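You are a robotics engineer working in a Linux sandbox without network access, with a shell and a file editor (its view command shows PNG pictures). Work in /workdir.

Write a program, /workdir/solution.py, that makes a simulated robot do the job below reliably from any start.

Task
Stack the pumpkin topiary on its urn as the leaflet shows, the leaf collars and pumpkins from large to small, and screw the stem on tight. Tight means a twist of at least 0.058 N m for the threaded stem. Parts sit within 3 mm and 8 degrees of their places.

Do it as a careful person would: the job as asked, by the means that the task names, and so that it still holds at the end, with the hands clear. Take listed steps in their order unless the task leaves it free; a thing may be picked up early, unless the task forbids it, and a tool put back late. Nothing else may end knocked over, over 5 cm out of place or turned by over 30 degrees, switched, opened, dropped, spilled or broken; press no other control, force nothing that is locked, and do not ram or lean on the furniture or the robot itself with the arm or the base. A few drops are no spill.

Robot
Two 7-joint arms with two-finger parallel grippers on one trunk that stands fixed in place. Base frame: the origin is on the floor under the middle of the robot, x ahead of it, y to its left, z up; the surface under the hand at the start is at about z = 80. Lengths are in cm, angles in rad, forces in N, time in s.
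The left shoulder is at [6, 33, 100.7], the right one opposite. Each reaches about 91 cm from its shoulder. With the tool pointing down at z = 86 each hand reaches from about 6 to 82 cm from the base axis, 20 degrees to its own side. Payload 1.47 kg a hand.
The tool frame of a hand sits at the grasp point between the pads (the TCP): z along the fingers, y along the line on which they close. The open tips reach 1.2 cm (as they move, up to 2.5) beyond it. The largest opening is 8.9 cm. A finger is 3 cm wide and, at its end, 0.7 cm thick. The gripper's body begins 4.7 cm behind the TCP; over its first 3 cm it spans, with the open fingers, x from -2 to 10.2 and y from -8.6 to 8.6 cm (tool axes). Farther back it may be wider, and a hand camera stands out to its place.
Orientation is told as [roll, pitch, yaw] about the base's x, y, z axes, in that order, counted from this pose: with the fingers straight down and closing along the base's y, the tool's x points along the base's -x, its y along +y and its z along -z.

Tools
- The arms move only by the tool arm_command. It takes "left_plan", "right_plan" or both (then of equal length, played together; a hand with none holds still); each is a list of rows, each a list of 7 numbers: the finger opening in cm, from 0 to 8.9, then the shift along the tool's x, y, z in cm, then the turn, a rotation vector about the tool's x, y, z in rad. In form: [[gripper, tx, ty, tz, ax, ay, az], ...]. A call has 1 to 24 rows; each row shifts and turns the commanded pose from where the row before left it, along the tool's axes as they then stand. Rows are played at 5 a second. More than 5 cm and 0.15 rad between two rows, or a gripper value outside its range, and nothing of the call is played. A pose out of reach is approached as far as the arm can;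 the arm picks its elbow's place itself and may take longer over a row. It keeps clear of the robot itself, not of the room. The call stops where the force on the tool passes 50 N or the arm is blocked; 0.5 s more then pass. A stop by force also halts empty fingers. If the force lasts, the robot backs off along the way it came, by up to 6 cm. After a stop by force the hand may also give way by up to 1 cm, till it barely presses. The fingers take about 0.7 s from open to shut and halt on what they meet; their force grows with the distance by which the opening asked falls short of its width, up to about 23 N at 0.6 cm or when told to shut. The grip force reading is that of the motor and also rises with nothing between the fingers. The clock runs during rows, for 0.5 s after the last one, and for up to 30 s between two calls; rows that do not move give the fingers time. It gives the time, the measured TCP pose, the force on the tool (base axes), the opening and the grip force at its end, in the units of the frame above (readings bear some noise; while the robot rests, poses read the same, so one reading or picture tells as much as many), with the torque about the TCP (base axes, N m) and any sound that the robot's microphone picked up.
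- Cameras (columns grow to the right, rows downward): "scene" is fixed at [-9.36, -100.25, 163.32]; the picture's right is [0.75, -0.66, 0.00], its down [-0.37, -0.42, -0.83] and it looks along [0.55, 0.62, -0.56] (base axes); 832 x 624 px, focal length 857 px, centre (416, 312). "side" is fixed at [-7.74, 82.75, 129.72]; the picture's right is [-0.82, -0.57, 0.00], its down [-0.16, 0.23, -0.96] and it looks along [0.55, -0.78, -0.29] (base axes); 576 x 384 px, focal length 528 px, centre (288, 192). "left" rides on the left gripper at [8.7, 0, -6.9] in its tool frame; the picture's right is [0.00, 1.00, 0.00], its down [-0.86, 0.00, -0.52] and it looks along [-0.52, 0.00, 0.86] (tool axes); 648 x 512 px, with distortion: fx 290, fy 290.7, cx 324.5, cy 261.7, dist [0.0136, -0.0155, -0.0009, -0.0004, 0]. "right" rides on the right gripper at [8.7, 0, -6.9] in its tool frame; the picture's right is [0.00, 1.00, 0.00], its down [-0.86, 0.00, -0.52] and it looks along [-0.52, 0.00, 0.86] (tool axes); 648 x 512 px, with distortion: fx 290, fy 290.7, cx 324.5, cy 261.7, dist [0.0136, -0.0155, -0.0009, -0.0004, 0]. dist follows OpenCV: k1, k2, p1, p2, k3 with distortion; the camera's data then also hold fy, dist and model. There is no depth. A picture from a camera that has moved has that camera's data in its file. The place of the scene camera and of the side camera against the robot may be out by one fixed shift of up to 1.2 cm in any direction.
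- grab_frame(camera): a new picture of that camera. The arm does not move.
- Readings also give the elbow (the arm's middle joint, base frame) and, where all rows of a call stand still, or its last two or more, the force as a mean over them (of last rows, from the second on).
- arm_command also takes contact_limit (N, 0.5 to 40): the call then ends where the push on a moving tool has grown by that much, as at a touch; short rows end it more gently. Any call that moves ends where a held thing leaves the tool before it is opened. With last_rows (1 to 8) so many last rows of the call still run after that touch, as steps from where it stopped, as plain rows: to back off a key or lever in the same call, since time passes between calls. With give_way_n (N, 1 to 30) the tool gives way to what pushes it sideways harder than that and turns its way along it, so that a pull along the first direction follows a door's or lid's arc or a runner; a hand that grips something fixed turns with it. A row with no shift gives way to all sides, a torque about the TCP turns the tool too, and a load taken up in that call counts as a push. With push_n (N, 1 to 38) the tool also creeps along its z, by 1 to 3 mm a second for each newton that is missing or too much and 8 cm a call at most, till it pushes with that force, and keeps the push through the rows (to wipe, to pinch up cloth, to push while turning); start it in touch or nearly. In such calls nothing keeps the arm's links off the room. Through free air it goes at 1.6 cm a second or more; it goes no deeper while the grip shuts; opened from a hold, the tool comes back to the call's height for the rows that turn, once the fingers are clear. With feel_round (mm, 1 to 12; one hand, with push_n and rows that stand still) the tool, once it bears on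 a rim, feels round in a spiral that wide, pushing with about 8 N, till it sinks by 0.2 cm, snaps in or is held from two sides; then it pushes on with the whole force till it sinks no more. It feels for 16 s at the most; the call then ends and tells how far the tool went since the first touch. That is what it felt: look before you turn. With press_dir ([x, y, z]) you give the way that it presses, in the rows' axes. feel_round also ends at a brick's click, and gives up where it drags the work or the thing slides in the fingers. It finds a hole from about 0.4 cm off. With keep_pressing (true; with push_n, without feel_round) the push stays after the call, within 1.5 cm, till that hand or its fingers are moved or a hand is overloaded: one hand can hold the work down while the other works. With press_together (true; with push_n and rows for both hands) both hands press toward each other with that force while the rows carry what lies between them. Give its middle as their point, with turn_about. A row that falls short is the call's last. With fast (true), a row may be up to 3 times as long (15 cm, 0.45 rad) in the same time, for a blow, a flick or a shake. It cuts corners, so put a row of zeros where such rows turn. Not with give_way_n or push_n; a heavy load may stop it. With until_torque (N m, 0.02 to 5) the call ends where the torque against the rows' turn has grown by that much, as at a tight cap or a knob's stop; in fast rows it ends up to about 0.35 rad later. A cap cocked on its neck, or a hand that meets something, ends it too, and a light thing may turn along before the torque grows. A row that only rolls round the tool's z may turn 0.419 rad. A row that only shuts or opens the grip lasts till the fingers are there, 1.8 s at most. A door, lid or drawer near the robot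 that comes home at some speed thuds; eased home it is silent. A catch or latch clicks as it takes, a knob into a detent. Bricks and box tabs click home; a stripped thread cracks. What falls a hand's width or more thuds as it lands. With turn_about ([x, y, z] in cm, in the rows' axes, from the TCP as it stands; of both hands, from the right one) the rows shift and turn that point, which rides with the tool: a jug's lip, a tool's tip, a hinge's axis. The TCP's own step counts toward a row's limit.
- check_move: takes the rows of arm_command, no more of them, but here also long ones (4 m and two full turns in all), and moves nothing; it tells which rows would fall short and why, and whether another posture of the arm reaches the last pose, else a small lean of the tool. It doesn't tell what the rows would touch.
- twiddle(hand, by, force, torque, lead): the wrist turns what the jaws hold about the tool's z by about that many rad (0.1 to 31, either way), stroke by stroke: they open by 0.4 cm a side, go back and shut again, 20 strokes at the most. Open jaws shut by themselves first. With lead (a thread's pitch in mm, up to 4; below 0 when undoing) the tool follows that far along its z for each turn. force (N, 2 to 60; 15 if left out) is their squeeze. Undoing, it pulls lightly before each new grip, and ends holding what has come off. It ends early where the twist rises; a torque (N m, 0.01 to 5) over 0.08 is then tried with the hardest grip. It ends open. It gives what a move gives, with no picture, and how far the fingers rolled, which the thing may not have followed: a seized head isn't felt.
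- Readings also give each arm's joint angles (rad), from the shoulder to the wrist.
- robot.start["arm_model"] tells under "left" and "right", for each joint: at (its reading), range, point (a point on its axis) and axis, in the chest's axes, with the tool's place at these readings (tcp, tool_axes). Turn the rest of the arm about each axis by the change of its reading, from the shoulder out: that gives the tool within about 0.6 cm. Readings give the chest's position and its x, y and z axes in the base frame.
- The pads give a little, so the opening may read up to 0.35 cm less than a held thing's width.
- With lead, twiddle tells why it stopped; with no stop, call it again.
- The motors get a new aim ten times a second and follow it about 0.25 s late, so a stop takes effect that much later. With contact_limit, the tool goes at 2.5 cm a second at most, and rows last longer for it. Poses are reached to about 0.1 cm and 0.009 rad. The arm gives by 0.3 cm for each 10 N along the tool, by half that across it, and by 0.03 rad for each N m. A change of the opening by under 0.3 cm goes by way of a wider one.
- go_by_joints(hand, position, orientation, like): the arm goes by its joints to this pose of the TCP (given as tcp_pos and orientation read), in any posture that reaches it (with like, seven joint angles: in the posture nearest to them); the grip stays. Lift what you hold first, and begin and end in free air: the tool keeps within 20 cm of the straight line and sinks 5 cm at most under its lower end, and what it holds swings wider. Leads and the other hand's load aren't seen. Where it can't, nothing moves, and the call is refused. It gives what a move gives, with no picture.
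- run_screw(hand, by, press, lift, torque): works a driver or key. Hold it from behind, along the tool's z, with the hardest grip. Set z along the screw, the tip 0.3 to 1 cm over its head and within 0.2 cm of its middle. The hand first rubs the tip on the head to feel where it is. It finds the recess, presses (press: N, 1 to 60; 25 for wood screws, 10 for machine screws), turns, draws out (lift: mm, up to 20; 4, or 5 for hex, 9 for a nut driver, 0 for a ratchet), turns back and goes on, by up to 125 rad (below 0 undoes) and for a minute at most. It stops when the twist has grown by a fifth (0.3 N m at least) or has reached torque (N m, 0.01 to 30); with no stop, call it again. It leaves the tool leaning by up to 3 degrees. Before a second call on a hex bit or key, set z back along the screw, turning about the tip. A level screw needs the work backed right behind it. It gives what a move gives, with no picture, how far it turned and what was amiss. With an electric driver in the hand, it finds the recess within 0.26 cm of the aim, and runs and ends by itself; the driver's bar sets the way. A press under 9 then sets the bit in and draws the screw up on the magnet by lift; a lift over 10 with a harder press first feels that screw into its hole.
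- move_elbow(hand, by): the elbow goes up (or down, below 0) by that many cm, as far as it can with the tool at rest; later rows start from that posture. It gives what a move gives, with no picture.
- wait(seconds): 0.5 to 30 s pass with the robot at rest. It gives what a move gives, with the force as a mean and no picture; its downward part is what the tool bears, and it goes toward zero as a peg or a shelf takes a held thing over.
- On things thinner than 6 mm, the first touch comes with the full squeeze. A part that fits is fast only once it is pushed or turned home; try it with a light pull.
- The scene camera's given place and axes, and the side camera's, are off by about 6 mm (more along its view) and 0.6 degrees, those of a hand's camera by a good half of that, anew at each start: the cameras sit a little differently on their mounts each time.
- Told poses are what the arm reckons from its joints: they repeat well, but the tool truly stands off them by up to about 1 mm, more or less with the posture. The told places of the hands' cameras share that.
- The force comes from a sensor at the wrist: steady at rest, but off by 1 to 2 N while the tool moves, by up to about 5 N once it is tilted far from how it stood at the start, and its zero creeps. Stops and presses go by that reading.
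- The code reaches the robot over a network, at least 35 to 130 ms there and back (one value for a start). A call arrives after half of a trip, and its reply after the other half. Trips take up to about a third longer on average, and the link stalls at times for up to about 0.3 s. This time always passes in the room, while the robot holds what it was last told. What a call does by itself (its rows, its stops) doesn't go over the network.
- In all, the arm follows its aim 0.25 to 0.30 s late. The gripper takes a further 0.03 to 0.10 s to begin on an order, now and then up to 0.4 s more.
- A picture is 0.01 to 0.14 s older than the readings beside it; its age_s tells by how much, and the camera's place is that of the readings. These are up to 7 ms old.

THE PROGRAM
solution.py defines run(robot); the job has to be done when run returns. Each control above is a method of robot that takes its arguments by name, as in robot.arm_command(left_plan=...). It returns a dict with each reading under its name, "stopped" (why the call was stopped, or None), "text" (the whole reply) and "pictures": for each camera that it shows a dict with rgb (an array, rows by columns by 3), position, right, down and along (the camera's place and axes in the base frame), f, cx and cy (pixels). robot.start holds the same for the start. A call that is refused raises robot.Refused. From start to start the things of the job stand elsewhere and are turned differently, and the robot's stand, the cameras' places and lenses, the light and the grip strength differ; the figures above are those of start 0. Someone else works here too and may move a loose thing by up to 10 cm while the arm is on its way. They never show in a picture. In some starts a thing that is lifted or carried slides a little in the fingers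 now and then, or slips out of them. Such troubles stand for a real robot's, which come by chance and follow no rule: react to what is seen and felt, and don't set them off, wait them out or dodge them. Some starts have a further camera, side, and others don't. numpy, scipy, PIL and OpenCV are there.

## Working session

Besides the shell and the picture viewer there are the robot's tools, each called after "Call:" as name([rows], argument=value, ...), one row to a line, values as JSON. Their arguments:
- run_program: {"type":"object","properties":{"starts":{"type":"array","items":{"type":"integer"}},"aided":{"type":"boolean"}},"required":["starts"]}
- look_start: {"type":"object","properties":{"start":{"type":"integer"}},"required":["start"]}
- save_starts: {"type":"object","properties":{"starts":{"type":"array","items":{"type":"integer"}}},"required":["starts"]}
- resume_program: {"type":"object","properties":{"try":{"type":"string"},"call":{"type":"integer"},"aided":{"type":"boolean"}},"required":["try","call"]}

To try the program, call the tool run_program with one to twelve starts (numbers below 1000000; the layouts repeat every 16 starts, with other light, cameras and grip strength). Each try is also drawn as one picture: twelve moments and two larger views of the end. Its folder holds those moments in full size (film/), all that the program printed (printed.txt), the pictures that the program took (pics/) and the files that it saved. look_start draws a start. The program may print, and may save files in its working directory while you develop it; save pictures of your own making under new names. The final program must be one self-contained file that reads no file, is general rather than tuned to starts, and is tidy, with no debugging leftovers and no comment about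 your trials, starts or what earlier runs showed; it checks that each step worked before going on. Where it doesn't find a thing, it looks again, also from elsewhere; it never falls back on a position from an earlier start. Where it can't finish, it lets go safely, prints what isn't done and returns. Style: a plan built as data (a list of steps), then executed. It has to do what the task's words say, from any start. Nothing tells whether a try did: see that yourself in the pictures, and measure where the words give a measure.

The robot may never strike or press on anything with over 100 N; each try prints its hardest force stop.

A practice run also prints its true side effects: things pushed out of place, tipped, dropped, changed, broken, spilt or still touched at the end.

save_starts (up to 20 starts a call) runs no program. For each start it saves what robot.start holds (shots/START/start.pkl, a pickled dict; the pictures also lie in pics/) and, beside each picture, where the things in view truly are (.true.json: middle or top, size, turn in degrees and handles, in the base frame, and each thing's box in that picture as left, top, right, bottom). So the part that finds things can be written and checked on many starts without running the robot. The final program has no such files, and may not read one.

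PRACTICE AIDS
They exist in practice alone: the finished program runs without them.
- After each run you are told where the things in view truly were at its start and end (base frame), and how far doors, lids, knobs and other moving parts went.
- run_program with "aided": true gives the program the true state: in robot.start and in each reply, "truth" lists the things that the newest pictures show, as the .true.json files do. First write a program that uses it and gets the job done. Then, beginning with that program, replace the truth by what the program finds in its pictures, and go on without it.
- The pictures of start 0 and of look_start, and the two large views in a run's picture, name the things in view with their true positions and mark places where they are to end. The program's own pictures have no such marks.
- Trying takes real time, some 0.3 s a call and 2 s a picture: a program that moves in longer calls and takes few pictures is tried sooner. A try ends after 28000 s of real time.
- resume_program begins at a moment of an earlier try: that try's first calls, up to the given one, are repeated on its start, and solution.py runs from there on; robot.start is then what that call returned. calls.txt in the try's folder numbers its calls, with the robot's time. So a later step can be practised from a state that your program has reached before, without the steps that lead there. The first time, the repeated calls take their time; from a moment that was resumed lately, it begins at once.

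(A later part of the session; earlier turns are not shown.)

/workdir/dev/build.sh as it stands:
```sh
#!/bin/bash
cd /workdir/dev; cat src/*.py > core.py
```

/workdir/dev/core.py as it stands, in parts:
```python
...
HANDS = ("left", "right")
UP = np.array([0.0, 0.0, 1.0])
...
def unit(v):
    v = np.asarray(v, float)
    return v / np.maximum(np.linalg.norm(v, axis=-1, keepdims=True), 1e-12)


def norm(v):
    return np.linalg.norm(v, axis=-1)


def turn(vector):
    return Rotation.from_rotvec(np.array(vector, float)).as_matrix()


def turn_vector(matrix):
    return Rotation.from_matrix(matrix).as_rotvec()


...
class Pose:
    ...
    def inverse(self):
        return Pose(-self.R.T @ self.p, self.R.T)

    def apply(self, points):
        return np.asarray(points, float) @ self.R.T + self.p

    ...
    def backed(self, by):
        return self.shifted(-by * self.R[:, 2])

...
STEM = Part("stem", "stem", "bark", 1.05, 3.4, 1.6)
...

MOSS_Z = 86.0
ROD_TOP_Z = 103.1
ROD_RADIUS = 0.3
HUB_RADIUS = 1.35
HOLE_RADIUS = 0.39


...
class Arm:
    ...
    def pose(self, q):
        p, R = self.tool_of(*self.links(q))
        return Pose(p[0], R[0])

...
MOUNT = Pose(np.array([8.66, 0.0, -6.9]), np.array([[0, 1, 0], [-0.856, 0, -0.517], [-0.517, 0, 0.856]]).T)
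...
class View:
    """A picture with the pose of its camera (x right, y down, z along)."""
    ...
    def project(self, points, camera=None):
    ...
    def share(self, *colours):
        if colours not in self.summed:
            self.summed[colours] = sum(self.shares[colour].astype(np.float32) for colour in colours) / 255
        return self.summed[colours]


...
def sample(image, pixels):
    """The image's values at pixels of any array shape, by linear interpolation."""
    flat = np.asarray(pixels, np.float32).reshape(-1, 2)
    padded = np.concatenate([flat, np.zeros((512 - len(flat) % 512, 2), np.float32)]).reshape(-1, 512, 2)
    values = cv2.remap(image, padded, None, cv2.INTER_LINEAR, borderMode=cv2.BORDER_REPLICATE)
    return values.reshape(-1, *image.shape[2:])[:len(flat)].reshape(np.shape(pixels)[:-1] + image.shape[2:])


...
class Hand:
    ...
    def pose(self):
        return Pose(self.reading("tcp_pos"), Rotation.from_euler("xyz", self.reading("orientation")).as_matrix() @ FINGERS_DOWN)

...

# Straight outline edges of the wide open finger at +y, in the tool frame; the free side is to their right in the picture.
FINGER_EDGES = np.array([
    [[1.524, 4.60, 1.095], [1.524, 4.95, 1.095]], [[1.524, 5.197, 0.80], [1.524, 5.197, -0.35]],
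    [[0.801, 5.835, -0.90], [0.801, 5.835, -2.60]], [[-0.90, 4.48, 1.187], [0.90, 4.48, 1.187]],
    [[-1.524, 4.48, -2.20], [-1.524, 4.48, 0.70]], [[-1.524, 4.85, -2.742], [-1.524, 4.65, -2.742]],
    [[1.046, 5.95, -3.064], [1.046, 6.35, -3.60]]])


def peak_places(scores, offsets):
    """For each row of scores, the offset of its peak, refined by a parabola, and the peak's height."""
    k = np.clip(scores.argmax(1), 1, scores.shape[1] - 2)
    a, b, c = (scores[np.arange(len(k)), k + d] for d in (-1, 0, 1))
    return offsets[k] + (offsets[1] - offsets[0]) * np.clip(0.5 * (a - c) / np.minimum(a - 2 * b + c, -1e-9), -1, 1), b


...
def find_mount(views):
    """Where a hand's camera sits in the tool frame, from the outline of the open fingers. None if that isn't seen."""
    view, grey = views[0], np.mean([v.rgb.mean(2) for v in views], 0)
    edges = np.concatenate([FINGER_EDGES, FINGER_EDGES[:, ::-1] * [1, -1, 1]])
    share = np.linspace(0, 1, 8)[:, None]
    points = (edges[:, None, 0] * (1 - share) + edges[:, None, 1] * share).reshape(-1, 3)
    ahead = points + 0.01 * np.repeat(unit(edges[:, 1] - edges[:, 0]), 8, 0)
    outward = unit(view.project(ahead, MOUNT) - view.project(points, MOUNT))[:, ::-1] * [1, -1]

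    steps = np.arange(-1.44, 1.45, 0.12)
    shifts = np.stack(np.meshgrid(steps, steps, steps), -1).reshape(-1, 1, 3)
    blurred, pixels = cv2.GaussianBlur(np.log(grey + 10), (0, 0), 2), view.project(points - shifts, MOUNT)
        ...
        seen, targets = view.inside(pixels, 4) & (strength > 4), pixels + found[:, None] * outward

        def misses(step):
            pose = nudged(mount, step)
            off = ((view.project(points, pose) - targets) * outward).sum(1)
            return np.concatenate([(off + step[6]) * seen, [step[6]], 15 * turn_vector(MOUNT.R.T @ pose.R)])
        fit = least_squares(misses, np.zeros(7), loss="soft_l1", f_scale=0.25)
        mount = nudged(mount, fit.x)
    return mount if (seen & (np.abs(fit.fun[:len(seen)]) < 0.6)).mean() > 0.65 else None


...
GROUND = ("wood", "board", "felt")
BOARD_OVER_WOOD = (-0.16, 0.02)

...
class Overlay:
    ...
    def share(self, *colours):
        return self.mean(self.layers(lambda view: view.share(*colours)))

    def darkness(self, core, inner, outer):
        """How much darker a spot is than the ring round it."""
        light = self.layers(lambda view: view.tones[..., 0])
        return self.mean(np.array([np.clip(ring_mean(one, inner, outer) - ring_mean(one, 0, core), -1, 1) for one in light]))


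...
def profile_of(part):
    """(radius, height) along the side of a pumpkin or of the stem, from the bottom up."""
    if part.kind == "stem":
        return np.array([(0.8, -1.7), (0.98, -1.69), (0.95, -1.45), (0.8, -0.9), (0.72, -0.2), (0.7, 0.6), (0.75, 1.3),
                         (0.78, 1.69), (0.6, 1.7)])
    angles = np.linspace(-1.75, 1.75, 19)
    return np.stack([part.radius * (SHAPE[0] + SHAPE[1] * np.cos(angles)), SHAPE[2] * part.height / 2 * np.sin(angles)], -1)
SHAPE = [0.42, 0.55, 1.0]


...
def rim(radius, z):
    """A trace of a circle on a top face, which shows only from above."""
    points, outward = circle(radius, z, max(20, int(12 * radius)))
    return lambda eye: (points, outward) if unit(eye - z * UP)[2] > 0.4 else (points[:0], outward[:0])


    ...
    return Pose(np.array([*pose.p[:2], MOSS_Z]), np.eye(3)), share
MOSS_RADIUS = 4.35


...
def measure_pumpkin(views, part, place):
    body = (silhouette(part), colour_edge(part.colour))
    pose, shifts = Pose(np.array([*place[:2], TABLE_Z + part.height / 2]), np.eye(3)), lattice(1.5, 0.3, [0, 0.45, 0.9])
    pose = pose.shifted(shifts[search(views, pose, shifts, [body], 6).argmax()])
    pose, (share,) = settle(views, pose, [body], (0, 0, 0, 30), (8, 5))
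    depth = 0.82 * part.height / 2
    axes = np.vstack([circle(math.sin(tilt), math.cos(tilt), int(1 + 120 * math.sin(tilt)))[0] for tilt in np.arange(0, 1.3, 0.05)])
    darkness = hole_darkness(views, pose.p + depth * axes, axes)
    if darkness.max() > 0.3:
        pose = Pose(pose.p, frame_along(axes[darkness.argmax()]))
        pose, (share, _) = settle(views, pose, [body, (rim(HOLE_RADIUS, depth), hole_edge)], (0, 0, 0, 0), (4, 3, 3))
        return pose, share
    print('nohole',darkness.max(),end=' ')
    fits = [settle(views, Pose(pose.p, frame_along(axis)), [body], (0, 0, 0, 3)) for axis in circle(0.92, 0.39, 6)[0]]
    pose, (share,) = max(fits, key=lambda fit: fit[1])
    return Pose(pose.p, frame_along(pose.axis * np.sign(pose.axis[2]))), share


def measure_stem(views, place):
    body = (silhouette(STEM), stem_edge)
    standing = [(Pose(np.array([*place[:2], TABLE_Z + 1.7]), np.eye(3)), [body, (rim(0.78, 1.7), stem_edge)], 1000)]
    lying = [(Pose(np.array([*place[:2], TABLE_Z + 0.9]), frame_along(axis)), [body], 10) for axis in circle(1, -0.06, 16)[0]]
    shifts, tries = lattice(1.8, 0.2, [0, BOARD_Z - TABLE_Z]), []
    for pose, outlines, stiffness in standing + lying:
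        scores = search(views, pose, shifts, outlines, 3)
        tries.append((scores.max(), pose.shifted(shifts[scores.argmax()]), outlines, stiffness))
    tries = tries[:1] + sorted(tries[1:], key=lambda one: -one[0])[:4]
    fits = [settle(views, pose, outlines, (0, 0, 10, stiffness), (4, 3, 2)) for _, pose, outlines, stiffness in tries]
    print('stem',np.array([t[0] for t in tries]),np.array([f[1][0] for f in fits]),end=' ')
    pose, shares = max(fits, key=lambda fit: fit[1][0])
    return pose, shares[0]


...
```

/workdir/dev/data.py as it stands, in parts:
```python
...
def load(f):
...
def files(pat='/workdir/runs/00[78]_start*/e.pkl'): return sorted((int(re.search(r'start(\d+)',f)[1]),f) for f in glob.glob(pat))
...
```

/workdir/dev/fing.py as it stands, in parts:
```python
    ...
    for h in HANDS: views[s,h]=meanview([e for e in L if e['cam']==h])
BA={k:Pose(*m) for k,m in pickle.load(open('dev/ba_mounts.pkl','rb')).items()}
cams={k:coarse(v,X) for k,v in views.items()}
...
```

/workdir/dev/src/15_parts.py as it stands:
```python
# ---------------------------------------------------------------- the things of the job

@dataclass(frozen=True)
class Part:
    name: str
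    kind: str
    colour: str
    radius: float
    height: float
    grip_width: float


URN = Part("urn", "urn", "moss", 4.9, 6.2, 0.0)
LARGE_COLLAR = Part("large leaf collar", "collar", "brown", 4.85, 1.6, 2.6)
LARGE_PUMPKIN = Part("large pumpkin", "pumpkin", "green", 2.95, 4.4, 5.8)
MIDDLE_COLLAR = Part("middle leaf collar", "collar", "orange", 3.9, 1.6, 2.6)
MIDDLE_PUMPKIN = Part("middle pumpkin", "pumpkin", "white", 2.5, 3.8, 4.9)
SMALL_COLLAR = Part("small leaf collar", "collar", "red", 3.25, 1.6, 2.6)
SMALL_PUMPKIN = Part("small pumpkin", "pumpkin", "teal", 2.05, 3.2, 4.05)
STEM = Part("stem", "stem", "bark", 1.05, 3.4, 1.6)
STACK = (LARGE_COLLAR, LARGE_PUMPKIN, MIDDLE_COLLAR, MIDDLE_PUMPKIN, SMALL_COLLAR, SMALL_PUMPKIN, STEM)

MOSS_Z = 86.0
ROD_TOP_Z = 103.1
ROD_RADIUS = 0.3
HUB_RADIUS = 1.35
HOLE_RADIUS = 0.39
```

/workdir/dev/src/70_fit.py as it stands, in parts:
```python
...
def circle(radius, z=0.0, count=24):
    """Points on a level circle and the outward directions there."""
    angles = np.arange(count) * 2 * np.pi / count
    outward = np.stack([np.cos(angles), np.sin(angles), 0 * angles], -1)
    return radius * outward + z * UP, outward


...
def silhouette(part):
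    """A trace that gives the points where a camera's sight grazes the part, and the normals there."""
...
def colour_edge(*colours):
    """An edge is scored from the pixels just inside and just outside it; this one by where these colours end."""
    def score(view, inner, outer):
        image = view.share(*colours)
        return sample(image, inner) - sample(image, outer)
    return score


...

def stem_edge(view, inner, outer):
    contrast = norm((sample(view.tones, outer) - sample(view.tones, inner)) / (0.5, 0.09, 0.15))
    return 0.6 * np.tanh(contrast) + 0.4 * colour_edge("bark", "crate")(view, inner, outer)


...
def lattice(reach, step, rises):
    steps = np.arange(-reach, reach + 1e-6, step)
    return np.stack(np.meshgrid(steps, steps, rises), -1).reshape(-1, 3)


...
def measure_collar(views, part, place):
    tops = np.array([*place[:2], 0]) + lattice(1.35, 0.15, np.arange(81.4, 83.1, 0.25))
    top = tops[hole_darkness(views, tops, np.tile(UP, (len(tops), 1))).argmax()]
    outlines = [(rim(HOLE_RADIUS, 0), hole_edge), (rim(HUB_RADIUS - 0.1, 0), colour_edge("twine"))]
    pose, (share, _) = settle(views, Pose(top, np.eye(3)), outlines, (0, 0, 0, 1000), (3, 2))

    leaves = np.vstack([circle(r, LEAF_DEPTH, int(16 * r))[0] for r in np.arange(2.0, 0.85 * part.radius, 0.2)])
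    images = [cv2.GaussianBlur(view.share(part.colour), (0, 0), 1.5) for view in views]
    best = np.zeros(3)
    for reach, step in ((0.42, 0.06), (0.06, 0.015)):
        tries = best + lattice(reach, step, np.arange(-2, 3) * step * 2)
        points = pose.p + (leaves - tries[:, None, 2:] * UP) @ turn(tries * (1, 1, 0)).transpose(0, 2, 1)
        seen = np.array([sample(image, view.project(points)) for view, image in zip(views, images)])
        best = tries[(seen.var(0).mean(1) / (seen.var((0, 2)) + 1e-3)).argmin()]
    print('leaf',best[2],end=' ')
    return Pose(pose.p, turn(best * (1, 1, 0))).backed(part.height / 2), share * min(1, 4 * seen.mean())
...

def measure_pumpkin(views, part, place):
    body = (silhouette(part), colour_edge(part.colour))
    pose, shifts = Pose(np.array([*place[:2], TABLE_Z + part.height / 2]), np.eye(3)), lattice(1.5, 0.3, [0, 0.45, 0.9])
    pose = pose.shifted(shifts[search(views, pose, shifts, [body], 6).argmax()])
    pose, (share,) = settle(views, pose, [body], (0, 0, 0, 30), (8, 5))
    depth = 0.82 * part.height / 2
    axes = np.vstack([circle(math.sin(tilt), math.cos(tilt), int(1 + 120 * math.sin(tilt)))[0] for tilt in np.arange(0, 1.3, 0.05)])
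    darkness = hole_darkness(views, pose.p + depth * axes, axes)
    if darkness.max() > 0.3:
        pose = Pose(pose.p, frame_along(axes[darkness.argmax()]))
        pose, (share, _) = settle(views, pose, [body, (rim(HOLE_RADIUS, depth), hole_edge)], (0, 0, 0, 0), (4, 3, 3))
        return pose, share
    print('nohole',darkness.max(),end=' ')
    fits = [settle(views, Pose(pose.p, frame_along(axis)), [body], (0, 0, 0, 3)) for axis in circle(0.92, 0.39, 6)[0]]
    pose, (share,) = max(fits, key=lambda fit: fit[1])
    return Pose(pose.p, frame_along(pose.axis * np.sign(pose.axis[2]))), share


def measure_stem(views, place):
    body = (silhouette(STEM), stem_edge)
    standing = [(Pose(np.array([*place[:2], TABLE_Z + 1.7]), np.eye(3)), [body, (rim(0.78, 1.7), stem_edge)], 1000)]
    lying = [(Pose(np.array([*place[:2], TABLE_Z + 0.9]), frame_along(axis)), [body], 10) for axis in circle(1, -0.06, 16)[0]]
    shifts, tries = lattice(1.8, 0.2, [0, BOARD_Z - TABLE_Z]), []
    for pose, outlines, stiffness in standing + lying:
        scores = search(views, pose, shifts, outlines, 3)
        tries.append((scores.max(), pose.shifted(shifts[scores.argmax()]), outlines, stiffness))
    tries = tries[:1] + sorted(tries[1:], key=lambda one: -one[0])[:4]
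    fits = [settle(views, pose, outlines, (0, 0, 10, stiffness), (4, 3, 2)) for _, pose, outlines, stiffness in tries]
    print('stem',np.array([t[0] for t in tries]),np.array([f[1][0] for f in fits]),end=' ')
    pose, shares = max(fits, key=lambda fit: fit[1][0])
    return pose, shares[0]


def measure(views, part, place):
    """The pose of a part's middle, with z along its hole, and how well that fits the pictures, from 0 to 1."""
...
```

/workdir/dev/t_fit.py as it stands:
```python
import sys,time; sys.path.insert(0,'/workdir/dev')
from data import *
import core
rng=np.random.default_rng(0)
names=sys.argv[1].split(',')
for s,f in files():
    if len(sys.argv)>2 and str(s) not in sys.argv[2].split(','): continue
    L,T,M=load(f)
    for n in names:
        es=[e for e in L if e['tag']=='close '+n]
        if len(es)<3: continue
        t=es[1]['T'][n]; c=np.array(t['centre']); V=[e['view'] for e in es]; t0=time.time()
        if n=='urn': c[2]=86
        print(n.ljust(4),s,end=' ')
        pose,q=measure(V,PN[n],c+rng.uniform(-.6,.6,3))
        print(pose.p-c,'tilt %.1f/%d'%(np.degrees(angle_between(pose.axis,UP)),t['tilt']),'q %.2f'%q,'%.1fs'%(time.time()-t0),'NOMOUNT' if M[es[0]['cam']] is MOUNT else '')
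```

View /workdir/dev/v.jpg

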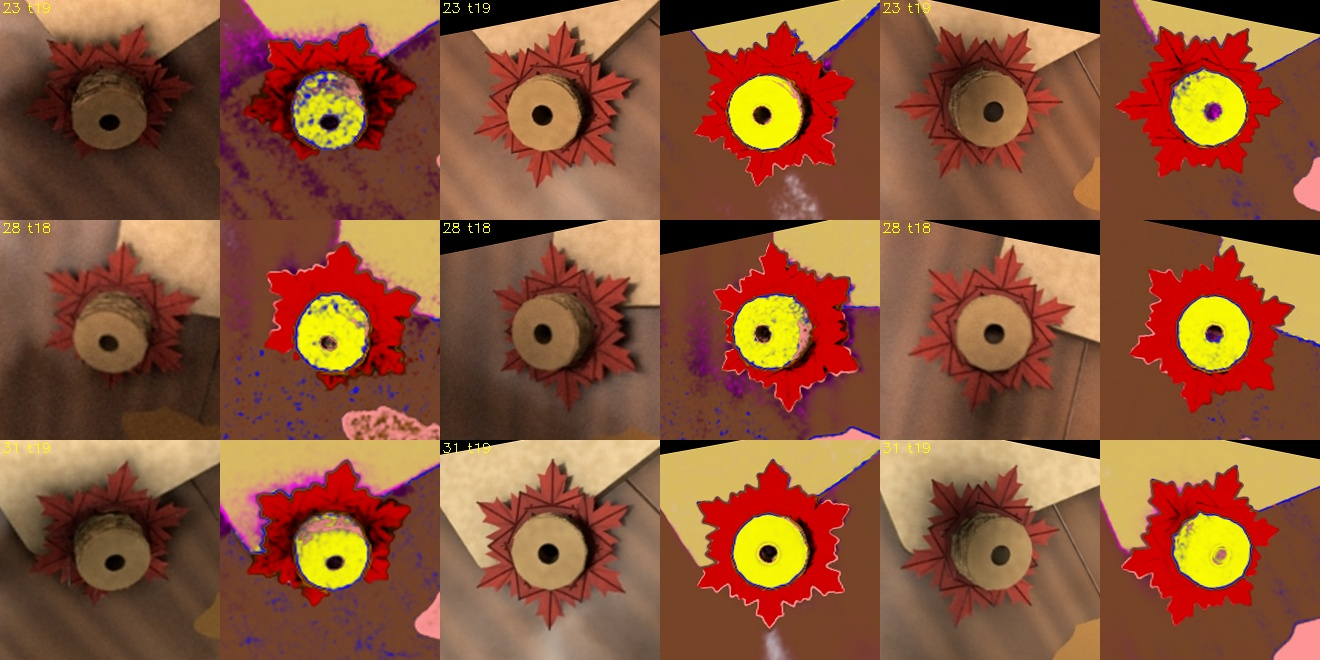

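```bash
cd /workdir
python3 - <<'E'
p='/workdir/dev/src/70_fit.py'; s=open(p).read()
a=s.index("    leaves = np.vstack"); b=s.index("def measure_pumpkin")
s=s[:a]+'''    leaves = np.vstack([circle(r, LEAF_DEPTH, int(14 * r))[0] for r in np.arange(1.8, part.radius + 0.2, 0.22)])
    images = [cv2.GaussianBlur(np.dstack([view.share(part.colour), view.unblocked * (1 - view.share("twine"))]), (0, 0), 1.5)
              for view in views]
    best = np.zeros(3)
    for reach, step in ((0.42, 0.06), (0.06, 0.015)):
        tries = best + lattice(reach, step, np.arange(-1, 2) * step * 2)
        points = pose.p + (leaves - tries[:, None, 2:] * UP) @ turn(tries * (1, 1, 0)).transpose(0, 2, 1)
        leaf, seen = np.moveaxis([sample(image, view.project(points)) for view, image in zip(views, images)], -1, 0)
        seen = seen ** 4
        mean = (leaf * seen).sum(0) / (seen.sum(0) + 1e-3)
        best = tries[((seen * (leaf - mean) ** 2).sum((0, 2)) / (seen * (leaf - mean.mean()) ** 2 + 1e-6).sum((0, 2))).argmin()]
    return Pose(pose.p, turn(best * (1, 1, 0))).backed(part.height / 2), share * min(1, 3 * mean.mean())
LEAF_DEPTH = -1.33


'''+s[b:]
s=s.replace('''def stem_edge(view, inner, outer):
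    contrast = norm((sample(view.tones, outer) - sample(view.tones, inner)) / (0.5, 0.09, 0.15))
    return 0.6 * np.tanh(contrast) + 0.4 * colour_edge("bark", "crate")(view, inner, outer)
''','''def body_edge(*colours):
    """Any step in tone, and more so where these colours end."""
    def score(view, inner, outer):
        contrast = norm((sample(view.tones, outer) - sample(view.tones, inner)) / (0.5, 0.09, 0.15))
        return 0.6 * np.tanh(contrast / SOFT[0]) + 0.4 * colour_edge(*colours)(view, inner, outer)
    return score
SOFT=[1.0]
''')
s=s.replace('''    body = (silhouette(STEM), stem_edge)''','''    stem_edge = body_edge("bark", "crate")
    body = (silhouette(STEM), stem_edge)''')
s=s.replace("body = (silhouette(part), colour_edge(part.colour))",'''body = (silhouette(part), body_edge("white", "felt") if part.colour == "white" else colour_edge(part.colour))''')
s=s.replace("    print('stem',np.array([t[0] for t in tries]),np.array([f[1][0] for f in fits]),end=' ')\n","")
open(p,'w').write(s)
E
dev/build.sh; python3 dev/t_fit.py cL,cM,cS,pM | sort -s -k1,1 | awk '{printf "%s ;", $0; if (NR%2==0) print ""}'
```

```text
cL   16 [ 0.09  0.15 -0.16] tilt 13.8/14 q 1.00 0.3s  ;cL   17 [-0.06  0.13 -0.03] tilt 1.2/0 q 0.99 0.2s  ;
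cL   18 [ 0.13 -0.11  0.05] tilt 12.0/14 q 0.99 0.2s  ;cL   19 [ 0.01 -0.04 -0.08] tilt 1.9/0 q 1.00 0.2s  ;
cL   20 [ 0.02  0.06 -0.04] tilt 1.2/0 q 1.00 0.2s  ;cL   21 [-0.06 -0.09 -0.1 ] tilt 3.4/0 q 1.00 0.2s  ;
cL   23 [-0.03  0.04 -0.07] tilt 1.9/0 q 1.00 0.2s  ;cL   25 [-0.   -0.17  0.05] tilt 8.6/10 q 1.00 0.2s  ;
cL   26 [0.07 0.   0.02] tilt 3.8/0 q 1.00 0.2s  ;cL   28 [ 0.11  0.01 -0.02] tilt 8.6/10 q 1.00 0.2s  ;
cL   29 [ 0.05 -0.03 -0.02] tilt 7.8/10 q 1.00 0.3s  ;cL   30 [-0.04  0.01  0.06] tilt 14.7/15 q 1.00 0.3s  ;
cL   31 [-0.02 -0.03  0.  ] tilt 0.9/0 q 1.00 0.3s  ;cL   34 [ 0.02 -0.06 -0.02] tilt 12.9/14 q 1.00 0.3s  ;
cM   16 [-0.05  0.08 -0.07] tilt 9.0/8 q 1.00 0.2s  ;cM   17 [-0.06  0.08 -0.07] tilt 1.9/0 q 1.00 0.2s  ;
cM   18 [ 0.12 -0.11 -0.04] tilt 1.9/0 q 1.00 0.2s  ;cM   19 [ 0.01 -0.05 -0.1 ] tilt 1.9/0 q 1.00 0.2s  ;
cM   20 [ 0.05  0.09 -0.1 ] tilt 17.2/16 q 1.00 0.2s  ;cM   21 [-0.04 -0.05 -0.16] tilt 0.9/0 q 1.00 0.2s  ;
cM   23 [-0.05  0.05 -0.1 ] tilt 0.9/0 q 1.00 0.2s  ;cM   25 [ 0.14 -0.03  0.05] tilt 0.9/0 q 1.00 0.2s  ;
cM   26 [ 0.09  0.   -0.08] tilt 12.1/14 q 1.00 0.2s  ;cM   28 [ 0.12  0.03 -0.01] tilt 10.9/10 q 1.00 0.2s  ;
cM   29 [ 0.05 -0.02 -0.16] tilt 0.9/0 q 1.00 0.2s  ;cM   30 [ 0.04  0.01 -0.04] tilt 2.4/0 q 0.98 0.2s  ;
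cM   31 [-0.04  0.03  0.02] tilt 17.3/17 q 1.00 0.2s  ;cM   34 [ 0.03 -0.01 -0.08] tilt 1.9/0 q 1.00 0.2s  ;
cS   16 [ 0.01  0.07 -0.17] tilt 1.9/0 q 0.95 0.2s  ;cS   17 [-0.03  0.11 -0.  ] tilt 2.6/0 q 0.98 0.2s  ;
cS   18 [ 0.08 -0.13 -0.03] tilt 15.6/16 q 1.00 0.2s  ;cS   19 [ 0.   -0.05 -0.13] tilt 1.9/0 q 0.99 0.2s  ;
cS   20 [ 0.02  0.1  -0.27] tilt 1.7/0 q 1.00 0.2s  ;cS   21 [-0.07  0.06 -0.17] tilt 1.9/0 q 0.98 0.2s  ;
cS   23 [-0.09  0.11 -0.05] tilt 16.3/19 q 0.92 0.2s  ;cS   25 [ 0.07 -0.08  0.04] tilt 16.5/16 q 1.00 0.2s  ;
cS   26 [ 0.04  0.07 -0.11] tilt 2.6/0 q 0.93 0.2s  ;cS   28 [ 0.12 -0.03  0.  ] tilt 17.7/18 q 1.00 0.2s  ;
cS   29 [ 0.04  0.05 -0.18] tilt 15.5/15 q 1.00 0.2s  ;cS   30 [0.07 0.05 0.04] tilt 17.2/16 q 1.00 0.2s  ;
cS   31 [ 0.02 -0.04  0.07] tilt 17.3/19 q 1.00 0.2s  ;cS   34 [-0.04 -0.05 -0.1 ] tilt 15.5/16 q 1.00 0.2s  ;
pM   16 [-0.01 -0.02 -0.1 ] tilt 0.7/0 q 0.64 0.2s  ;pM   17 [-0.03 -0.15  0.03] tilt 0.4/0 q 0.52 0.2s  ;
pM   19 [-0.26 -0.12 -0.03] tilt 1.1/180 q 0.66 0.2s  ;pM   20 [-0.17 -0.09 -0.85] tilt 31.2/29 q 0.74 0.2s NOMOUNT ;
pM   21 [-0.09  0.03  0.01] tilt 0.1/0 q 0.72 0.2s  ;pM   23 [-0.17 -0.06  0.07] tilt 0.6/0 q 0.68 0.2s  ;
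pM   25 [ 0.2  -0.12 -0.1 ] tilt 1.0/0 q 0.59 0.2s NOMOUNT ;pM   26 [0.03 0.06 0.05] tilt 0.7/0 q 0.61 0.2s  ;
pM   28 [-0.02 -0.04 -0.  ] tilt 0.5/0 q 0.66 0.2s  ;pM   29 [-0.05 -0.04 -0.04] tilt 0.4/0 q 0.74 0.2s  ;
pM   30 [ 0.04  0.03 -0.03] tilt 0.7/0 q 0.62 0.2s  ;pM   31 [ 0.    0.02 -0.09] tilt 22.3/22 q 0.68 0.2s  ;
pM   34 [ 0.08  0.06 -0.08] tilt 1.7/180 q 0.68 0.2s  ;
```

```bash
cd /workdir && python3 - <<'E'
p='/workdir/dev/src/70_fit.py'; s=open(p).read()
s=s.replace('''body_edge("white", "felt") if part.colour == "white" else colour_edge(part.colour))''','''body_edge(*LOOK_ALIKE.get(part.colour, (part.colour,))))''')
s=s.replace('body_edge("bark", "crate")','body_edge(*LOOK_ALIKE["bark"])').replace(" / SOFT[0]","").replace("SOFT=[1.0]\n","")
s=s.replace("(SHAPE[0] + SHAPE[1] * np.cos(angles)), SHAPE[2] * part","(0.42 + 0.55 * np.cos(angles)), part").replace("SHAPE = [0.42, 0.55, 1.0]\n","")
s=s.replace("MOSS_RADIUS = 4.35\n","").replace("LEAF_DEPTH = -1.33\n","").replace("circle(r, LEAF_DEPTH,","circle(r, -LEAF_DEPTH,")
s=s.replace("    print('nohole',darkness.max(),end=' ')\n","")
s=s.replace("[body, (rim(0.78, 1.7), stem_edge)], 1000)]","[body, (rim(0.78, 1.7), stem_edge)], 15)]")
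open(p,'w').write(s)
p='/workdir/dev/src/15_parts.py'; s=open(p).read()
s=s.replace("MOSS_Z = 86.0\n","MOSS_Z = 86.0\nMOSS_RADIUS = 4.35\n").replace("HOLE_RADIUS = 0.39\n","LEAF_DEPTH = 1.33\nHOLE_RADIUS = 0.39\n")
open(p,'w').write(s)
p='/workdir/dev/src/55_colour.py'; s=open(p).read()
s=s.replace("BOARD_OVER_WOOD =",'LOOK_ALIKE = {"white": ("white", "felt"), "bark": ("bark", "crate")}\nBOARD_OVER_WOOD =')
open(p,'w').write(s)
p='/workdir/dev/src/50_calib.py'; s=open(p).read()
s=s.replace("    view, grey = views[0], np.mean([v.rgb.mean(2) for v in views], 0)\n","    view, grey = views[0], np.sort([v.rgb.mean(2) for v in views], 0)[len(views) // 2:].mean(0)\n")
s=s.replace("    return mount if (seen","    global DBG; DBG=(seen & (np.abs(fit.fun[:len(seen)]) < 0.6)).mean(), seen.mean(), fit.fun[:len(seen)]*seen\n    return mount if (seen")
open(p,'w').write(s)
E
dev/build.sh; python3 - <<'E'
import sys; sys.path.insert(0,'/workdir/dev')
from data import *
import core
BA=pickle.load(open('dev/ba_mounts.pkl','rb')); print(list(BA.items())[0])
for s,f in files():
    L=pickle.load(open(f,'rb')); o=str(s)
    for h in HANDS:
        m=find_mount([View(e['pic']) for e in L if e['cam']==h and e['tag'] in('survey',)]); o+=' | %.2f %.2f '%core.DBG[:2]+str(None if m is None else (m.p,np.degrees(turn_vector(MOUNT.R.T@m.R))))
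    print(o.replace('array',''))
E
```

```text
((16, 'left'), (array([ 8.14,  0.26, -6.59]), array([[-0.01, -0.85, -0.52],
       [ 1.  , -0.01, -0.01],
       [ 0.  , -0.52,  0.86]])))
16 | 0.64 0.83 None | 0.87 0.91 (([ 8.14,  0.33, -6.19]), ([ 0.22,  0.33, -0.21]))
17 | 0.72 0.83 (([ 8.12,  0.11, -6.47]), ([ 0.1 , -0.08, -0.01])) | 0.88 0.93 (([ 8.56,  0.04, -6.41]), ([ 0.15, -0.38, -0.38]))
18 | 0.71 0.81 (([ 8.83, -0.28, -7.14]), ([ 0.52, -0.06, -0.01])) | 0.83 0.92 (([ 8.57,  0.15, -6.27]), ([ 0.32,  0.04, -0.18]))
19 | 0.75 0.85 (([ 8.14,  0.13, -6.82]), ([ 0.07, -0.71,  0.3 ])) | 0.88 0.93 (([ 8.8 ,  0.24, -7.26]), ([-0.15,  0.09,  0.05]))
20 | 0.46 0.81 None | 0.87 0.92 (([ 8.88,  0.15, -7.28]), ([ 0.4 ,  0.09, -0.14]))
21 | 0.72 0.84 (([ 8.93,  0.09, -7.02]), ([ 0.46, -0.05,  0.  ])) | 0.88 0.93 (([ 8.24,  0.13, -6.72]), ([ 0.23, -0.22, -0.22]))
23 | 0.87 0.95 (([ 8.8 , -0.04, -6.79]), ([ 0.32, -0.1 ,  0.04])) | 0.88 0.94 (([ 8.51, -0.04, -6.75]), ([ 0.24, -0.05, -0.2 ]))
25 | 0.48 0.92 None | 0.86 0.96 (([ 8.91, -0.23, -7.05]), ([0.33, 0.21, 0.19]))
26 | 0.70 0.83 (([ 8.79,  0.1 , -6.92]), ([0.08, 0.1 , 0.26])) | 0.87 0.94 (([ 8.15, -0.16, -6.85]), ([ 0.03, -0.08,  0.36]))
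28 | 0.85 0.94 (([ 8.44,  0.  , -6.45]), ([0.21, 0.02, 0.29])) | 0.87 0.92 (([ 8.52,  0.13, -6.62]), ([-0.03, -0.24, -0.02]))
29 | 0.66 0.79 (([ 8.4 , -0.27, -6.69]), ([ 0.19,  0.16, -0.05])) | 0.88 0.92 (([ 8.77,  0.17, -7.29]), ([-0.1 ,  0.43, -0.31]))
30 | 0.66 0.79 (([ 8.49, -0.19, -6.79]), ([ 0.4 , -0.09, -0.15])) | 0.88 0.93 (([ 9.  , -0.16, -7.67]), ([ 0.29,  0.16, -0.15]))
31 | 0.85 0.95 (([ 8.8 , -0.18, -6.93]), ([-0.06,  0.08, -0.06])) | 0.88 0.95 (([ 9.03, -0.21, -7.  ]), ([ 0.42, -0.06, -0.03]))
34 | 0.76 0.86 (([ 8.51, -0.07, -6.91]), ([ 0.  , -0.57,  0.22])) | 0.88 0.96 (([ 9.05, -0.1 , -7.23]), ([ 0.21, -0.37,  0.01]))
```

```bash
cd /workdir && sed -i 's/np.sort(\[v.rgb.mean(2) for v in views\], 0)\[len(views) \/\/ 2:\].mean(0)/np.mean([v.rgb.mean(2) for v in views], 0)/' dev/src/50_calib.py && dev/build.sh && python3 - <<'E'
import sys; sys.path.insert(0,'/workdir/dev')
from data import *
import core
BA=pickle.load(open('dev/ba_mounts.pkl','rb'))
res=[]
for s,f in files()[:3]:
    L=pickle.load(open(f,'rb'))
    for h in HANDS:
        if (s,h) not in BA: continue
        b=Pose(*BA[s,h])
        for tags in (('survey',),('calib',)):
            V=[View(e['pic']) for e in L if e['cam']==h and e['tag'] in tags]
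            if not V: continue
            m=find_mount(V)
            if m is None: print(s,h,tags,None); continue
            P=np.array([[0,0,3.],[3,0,10],[-2,0,24]]); err=(m@b.inverse()).apply(P)-P
            print(s,h,tags,'%.2f'%core.DBG[0],np.degrees(turn_vector(b.R.T@m.R)),err.ravel()); 
            if tags[0]=='calib': res.append(core.DBG[2].reshape(14,8))
print(np.mean(res,0))
E
```

```text
16 left ('survey',) 0.68 [-0.03  0.11 -0.14] [-0.01 -0.01 -0.01 -0.01 -0.01 -0.01 -0.02  0.01 -0.01]
16 left ('calib',) 0.87 [ 0.09  0.21 -0.23] [ 0.   -0.01 -0.01  0.01 -0.02 -0.02  0.04  0.02 -0.01]
16 right ('survey',) 0.87 [ 0.16  0.15 -0.14] [-0.01  0.02  0.05  0.01  0.01  0.04  0.05  0.04  0.05]
16 right ('calib',) 0.87 [ 0.18  0.13 -0.13] [-0.    0.02  0.05  0.02  0.01  0.04  0.06  0.04  0.05]
17 right ('survey',) 0.88 [ 0.23 -0.07  0.04] [ 0.02  0.    0.03  0.04  0.    0.02  0.1  -0.01  0.04]
17 right ('calib',) 0.88 [ 0.21 -0.04  0.04] [ 0.01  0.    0.03  0.04  0.    0.02  0.09 -0.    0.04]
18 right ('survey',) 0.83 [ 0.23 -0.2   0.17] [ 0.03 -0.01 -0.02  0.06 -0.   -0.04  0.11 -0.04 -0.01]
18 right ('calib',) 0.88 [ 0.29 -0.18  0.18] [ 0.03 -0.   -0.02  0.07  0.   -0.04  0.14 -0.04 -0.01]
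[[ 0.18 -0.05 -0.06 -0.05  0.05  0.04 -0.09 -0.1 ]
 [ 0.01  0.08 -0.02 -0.07  0.05  0.04 -0.03  0.09]
 [ 0.2   0.18  0.17  0.07  0.02 -0.   -0.03  0.  ]
 [ 0.33  0.08 -0.03 -0.03  0.1   0.1   0.1  -0.07]
 [-0.19 -0.07  0.02  0.11 -0.08 -0.02  0.03  0.21]
 [-0.05 -0.05 -0.04 -0.03 -0.03 -0.02 -0.01  0.03]
 [ 1.1   0.    0.    0.   -2.01 -1.52  0.05 -0.06]
 [-0.07 -0.08 -0.07 -0.08 -0.08 -0.07 -0.06  0.2 ]
 [-0.09 -0.12 -0.1  -0.04 -0.11 -0.04 -0.16 -0.02]
 [ 0.   -0.01  0.03  0.16  0.09  0.08  0.17  0.17]
 [ 0.21 -0.04  0.1  -0.05  0.1   0.13 -0.06  0.01]
 [-0.04  0.13  0.06 -0.18  0.03 -0.1  -0.16 -0.09]
 [ 0.13 -0.04 -0.07 -0.09  0.03  0.01  0.01  0.  ]
 [ 0.21 -0.34  0.64 -1.89  0.    0.    0.    0.81]]
```

```bash
cd /workdir && python3 - <<'E'
import sys; sys.path.insert(0,'/workdir/dev')
from data import *
import core
BA=pickle.load(open('dev/ba_mounts.pkl','rb'))
E0=FINGER_EDGES[:6].copy(); sets=[]
for s,f in files()[:3]:
    L=pickle.load(open(f,'rb'))
    for h in HANDS:
        if (s,h) in BA: sets.append((Pose(*BA[s,h]),[View(e['pic']) for e in L if e['cam']==h and e['tag']=='calib'],[View(e['pic']) for e in L if e['cam']==h and e['tag']=='survey']))
sh=np.linspace(0,1,8)[:,None]; acc=[]
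for b,V,_ in sets:
    v=V[0]; g=cv2.GaussianBlur(np.mean([x.rgb.mean(2) for x in V],0),(0,0),0.8)
    ed=np.concatenate([E0,E0[:,::-1]*[1,-1,1]]); P=(ed[:,None,0]*(1-sh)+ed[:,None,1]*sh).reshape(-1,3)
    out=unit(v.project(P+0.01*np.repeat(unit(ed[:,1]-ed[:,0]),8,0),b)-v.project(P,b))[:,::-1]*[1,-1]
    o=np.arange(-4,4.01,0.25); pr=sample(g,v.project(P,b)[:,None]+o[:,None]*out[:,None]); fo,_=peak_places(pr[:,8:]-pr[:,:-8],o[4:-4])
    fo=fo.reshape(12,8); fo=fo-np.median(fo); acc+= [fo[:6],fo[6:,::-1]]
off=np.median(acc,0); print(off)
E1=E0.copy()
for k in range(6):
    c=np.polyfit(sh[:,0],off[k],1)
    for j in (0,1):
        P=E0[k,j]; d=unit(E0[k,1]-E0[k,0]); out=unit(v.project(P+0.01*d,MOUNT)-v.project(P,MOUNT))[::-1]*[1,-1]
        n=unit(np.cross(d,P-MOUNT.p)); rate=((v.project(P+0.01*n,MOUNT)-v.project(P,MOUNT))@out)/0.01
        E1[k,j]=P+n*np.polyval(c,j)/rate
print(np.round(E1,3).tolist())
core.FINGER_EDGES=np.round(E1,3)
for b,V,S in sets:
    for VV in (V,S):
        m=find_mount(VV); P=np.array([[0,0,3.],[3,0,10],[-2,0,24]]); print('%.2f'%core.DBG[0],np.degrees(turn_vector(b.R.T@m.R)),((m@b.inverse()).apply(P)-P).ravel())
del sets
R=[]
for s,f in files():
    L=pickle.load(open(f,'rb'))
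    for h in HANDS:
        m=find_mount([View(e['pic']) for e in L if e['cam']==h and e['tag'] in('survey',)])
        if m is not None: R.append(np.r_[core.DBG[0],np.degrees(turn_vector(MOUNT.R.T@m.R))])
print(len(R),np.mean(R,0),np.std(R,0))
pickle.dump(np.round(E1,3),open('dev/e1.pkl','wb'))
E
```

```text
[[-0.35 -0.12 -0.13 -0.14 -0.14 -0.14 -0.14 -0.16]
 [-0.01  0.04  0.17  0.08  0.02  0.02  0.03 -0.01]
 [-0.03 -0.07  0.    0.1   0.12  0.2   0.3   2.65]
 [-0.19 -0.05 -0.02  0.2  -0.01  0.03 -0.2   0.04]
 [ 0.16  0.25  0.33 -0.03  0.06  0.19  0.09 -0.1 ]
 [ 0.61  0.61  0.61  0.61  0.66  0.66  0.47  0.33]]
[[[1.518, 4.6, 1.09], [1.521, 4.95, 1.092]], [[1.525, 5.199, 0.8], [1.524, 5.197, -0.35]], [[0.792, 5.824, -0.9], [0.821, 5.862, -2.6]], [[-0.9, 4.482, 1.186], [0.9, 4.48, 1.187]], [[-1.527, 4.473, -2.2], [-1.524, 4.48, 0.7]], [[-1.53, 4.85, -2.757], [-1.528, 4.65, -2.753]]]
0.95 [-0.29  0.22 -0.22] [-0.02 -0.01 -0.02 -0.06 -0.02 -0.01 -0.13  0.03 -0.03]
0.71 [-0.58  0.33 -0.31] [-0.04 -0.01 -0.02 -0.11 -0.02  0.01 -0.25  0.05 -0.04]
0.96 [-0.32  0.15 -0.14] [-0.04  0.02  0.04 -0.08  0.01  0.06 -0.15  0.04  0.03]
0.96 [-0.33  0.15 -0.15] [-0.04  0.02  0.04 -0.08  0.01  0.06 -0.16  0.04  0.03]
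0.95 [-0.05 -0.05  0.02] [-0.    0.    0.02 -0.01  0.    0.03 -0.02 -0.01  0.02]
0.95 [-0.19 -0.08  0.03] [-0.01  0.    0.02 -0.03 -0.    0.03 -0.08 -0.02  0.02]
0.95 [-0.17 -0.22  0.18] [ 0.01 -0.01 -0.03 -0.02 -0.   -0.02 -0.06 -0.05 -0.03]
0.91 [-0.15 -0.18  0.14] [ 0.   -0.01 -0.03 -0.01 -0.01 -0.02 -0.05 -0.04 -0.03]
28 [ 0.85 -0.25 -0.03 -0.01] [0.1  0.25 0.23 0.19]
```

```bash
cd /workdir && python3 - <<'E'
p='/workdir/dev/src/50_calib.py'; s=open(p).read()
a=s.index("FINGER_EDGES = "); b=s.index("def peak_places")
s=s[:a]+'''FINGER_EDGES = np.array([
    [[1.521, 4.60, 1.092], [1.521, 4.95, 1.092]], [[1.524, 5.198, 0.80], [1.524, 5.198, -0.35]],
    [[0.800, 5.834, -0.90], [0.805, 5.840, -2.35]], [[-0.90, 4.48, 1.187], [0.90, 4.48, 1.187]],
    [[-1.526, 4.475, -2.20], [-1.524, 4.48, 0.70]], [[-1.53, 4.85, -2.755], [-1.53, 4.65, -2.755]]])


'''+s[b:]
s=s.replace("# Straight outline edges","# ---------------------------------------------------------------- the hands' cameras on their mounts\n\n# Straight outline edges")
open(p,'w').write(s)
E
dev/build.sh; python3 - <<'E'
import sys; sys.path.insert(0,'/workdir/dev')
from data import *
import core
BA=pickle.load(open('dev/ba_mounts.pkl','rb'))
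R=[]
for s,f in files():
    L=pickle.load(open(f,'rb'))
    for h in HANDS:
        m=find_mount([View(e['pic']) for e in L if e['cam']==h and e['tag'] in('survey',)])
        if m is not None: R.append(np.r_[core.DBG[0],np.degrees(turn_vector(MOUNT.R.T@m.R))])
        if (s,h) in BA:
            b=Pose(*BA[s,h]); P=np.array([[0,0,3.],[3,0,10],[-2,0,24]]); print('%.2f'%core.DBG[0],np.degrees(turn_vector(b.R.T@m.R)),((m@b.inverse()).apply(P)-P).ravel())
R=np.array(R); print(len(R),R[:,0],np.mean(R[R[:,0]>0.85],0),np.std(R[R[:,0]>0.85],0))
E
sed -i '/global DBG/d; s/.mean() > 0.65 else None/.mean() > 0.8 else None/' dev/src/50_calib.py
```

```text
0.77 [-0.13  0.07 -0.11] [-0.02 -0.   -0.02 -0.03 -0.01 -0.02 -0.07  0.   -0.03]
1.00 [-0.15  0.15 -0.15] [-0.03  0.02  0.04 -0.05  0.01  0.05 -0.08  0.04  0.03]
1.00 [-0.05 -0.11  0.04] [-0.    0.    0.02 -0.01 -0.    0.02 -0.02 -0.03  0.02]
0.95 [ 0.03 -0.2   0.16] [ 0.01 -0.01 -0.03  0.02 -0.   -0.03  0.03 -0.05 -0.03]
28 [0.77 1.   0.76 1.   0.74 0.95 0.84 1.   0.78 0.99 0.8  0.99 0.99 0.99 0.82 0.98 0.77 0.99 0.92 0.99 0.77 1.   0.73 0.97 0.88 1.   0.76 1.  ] [ 0.98 -0.   -0.02 -0.04] [0.03 0.17 0.22 0.19]
```

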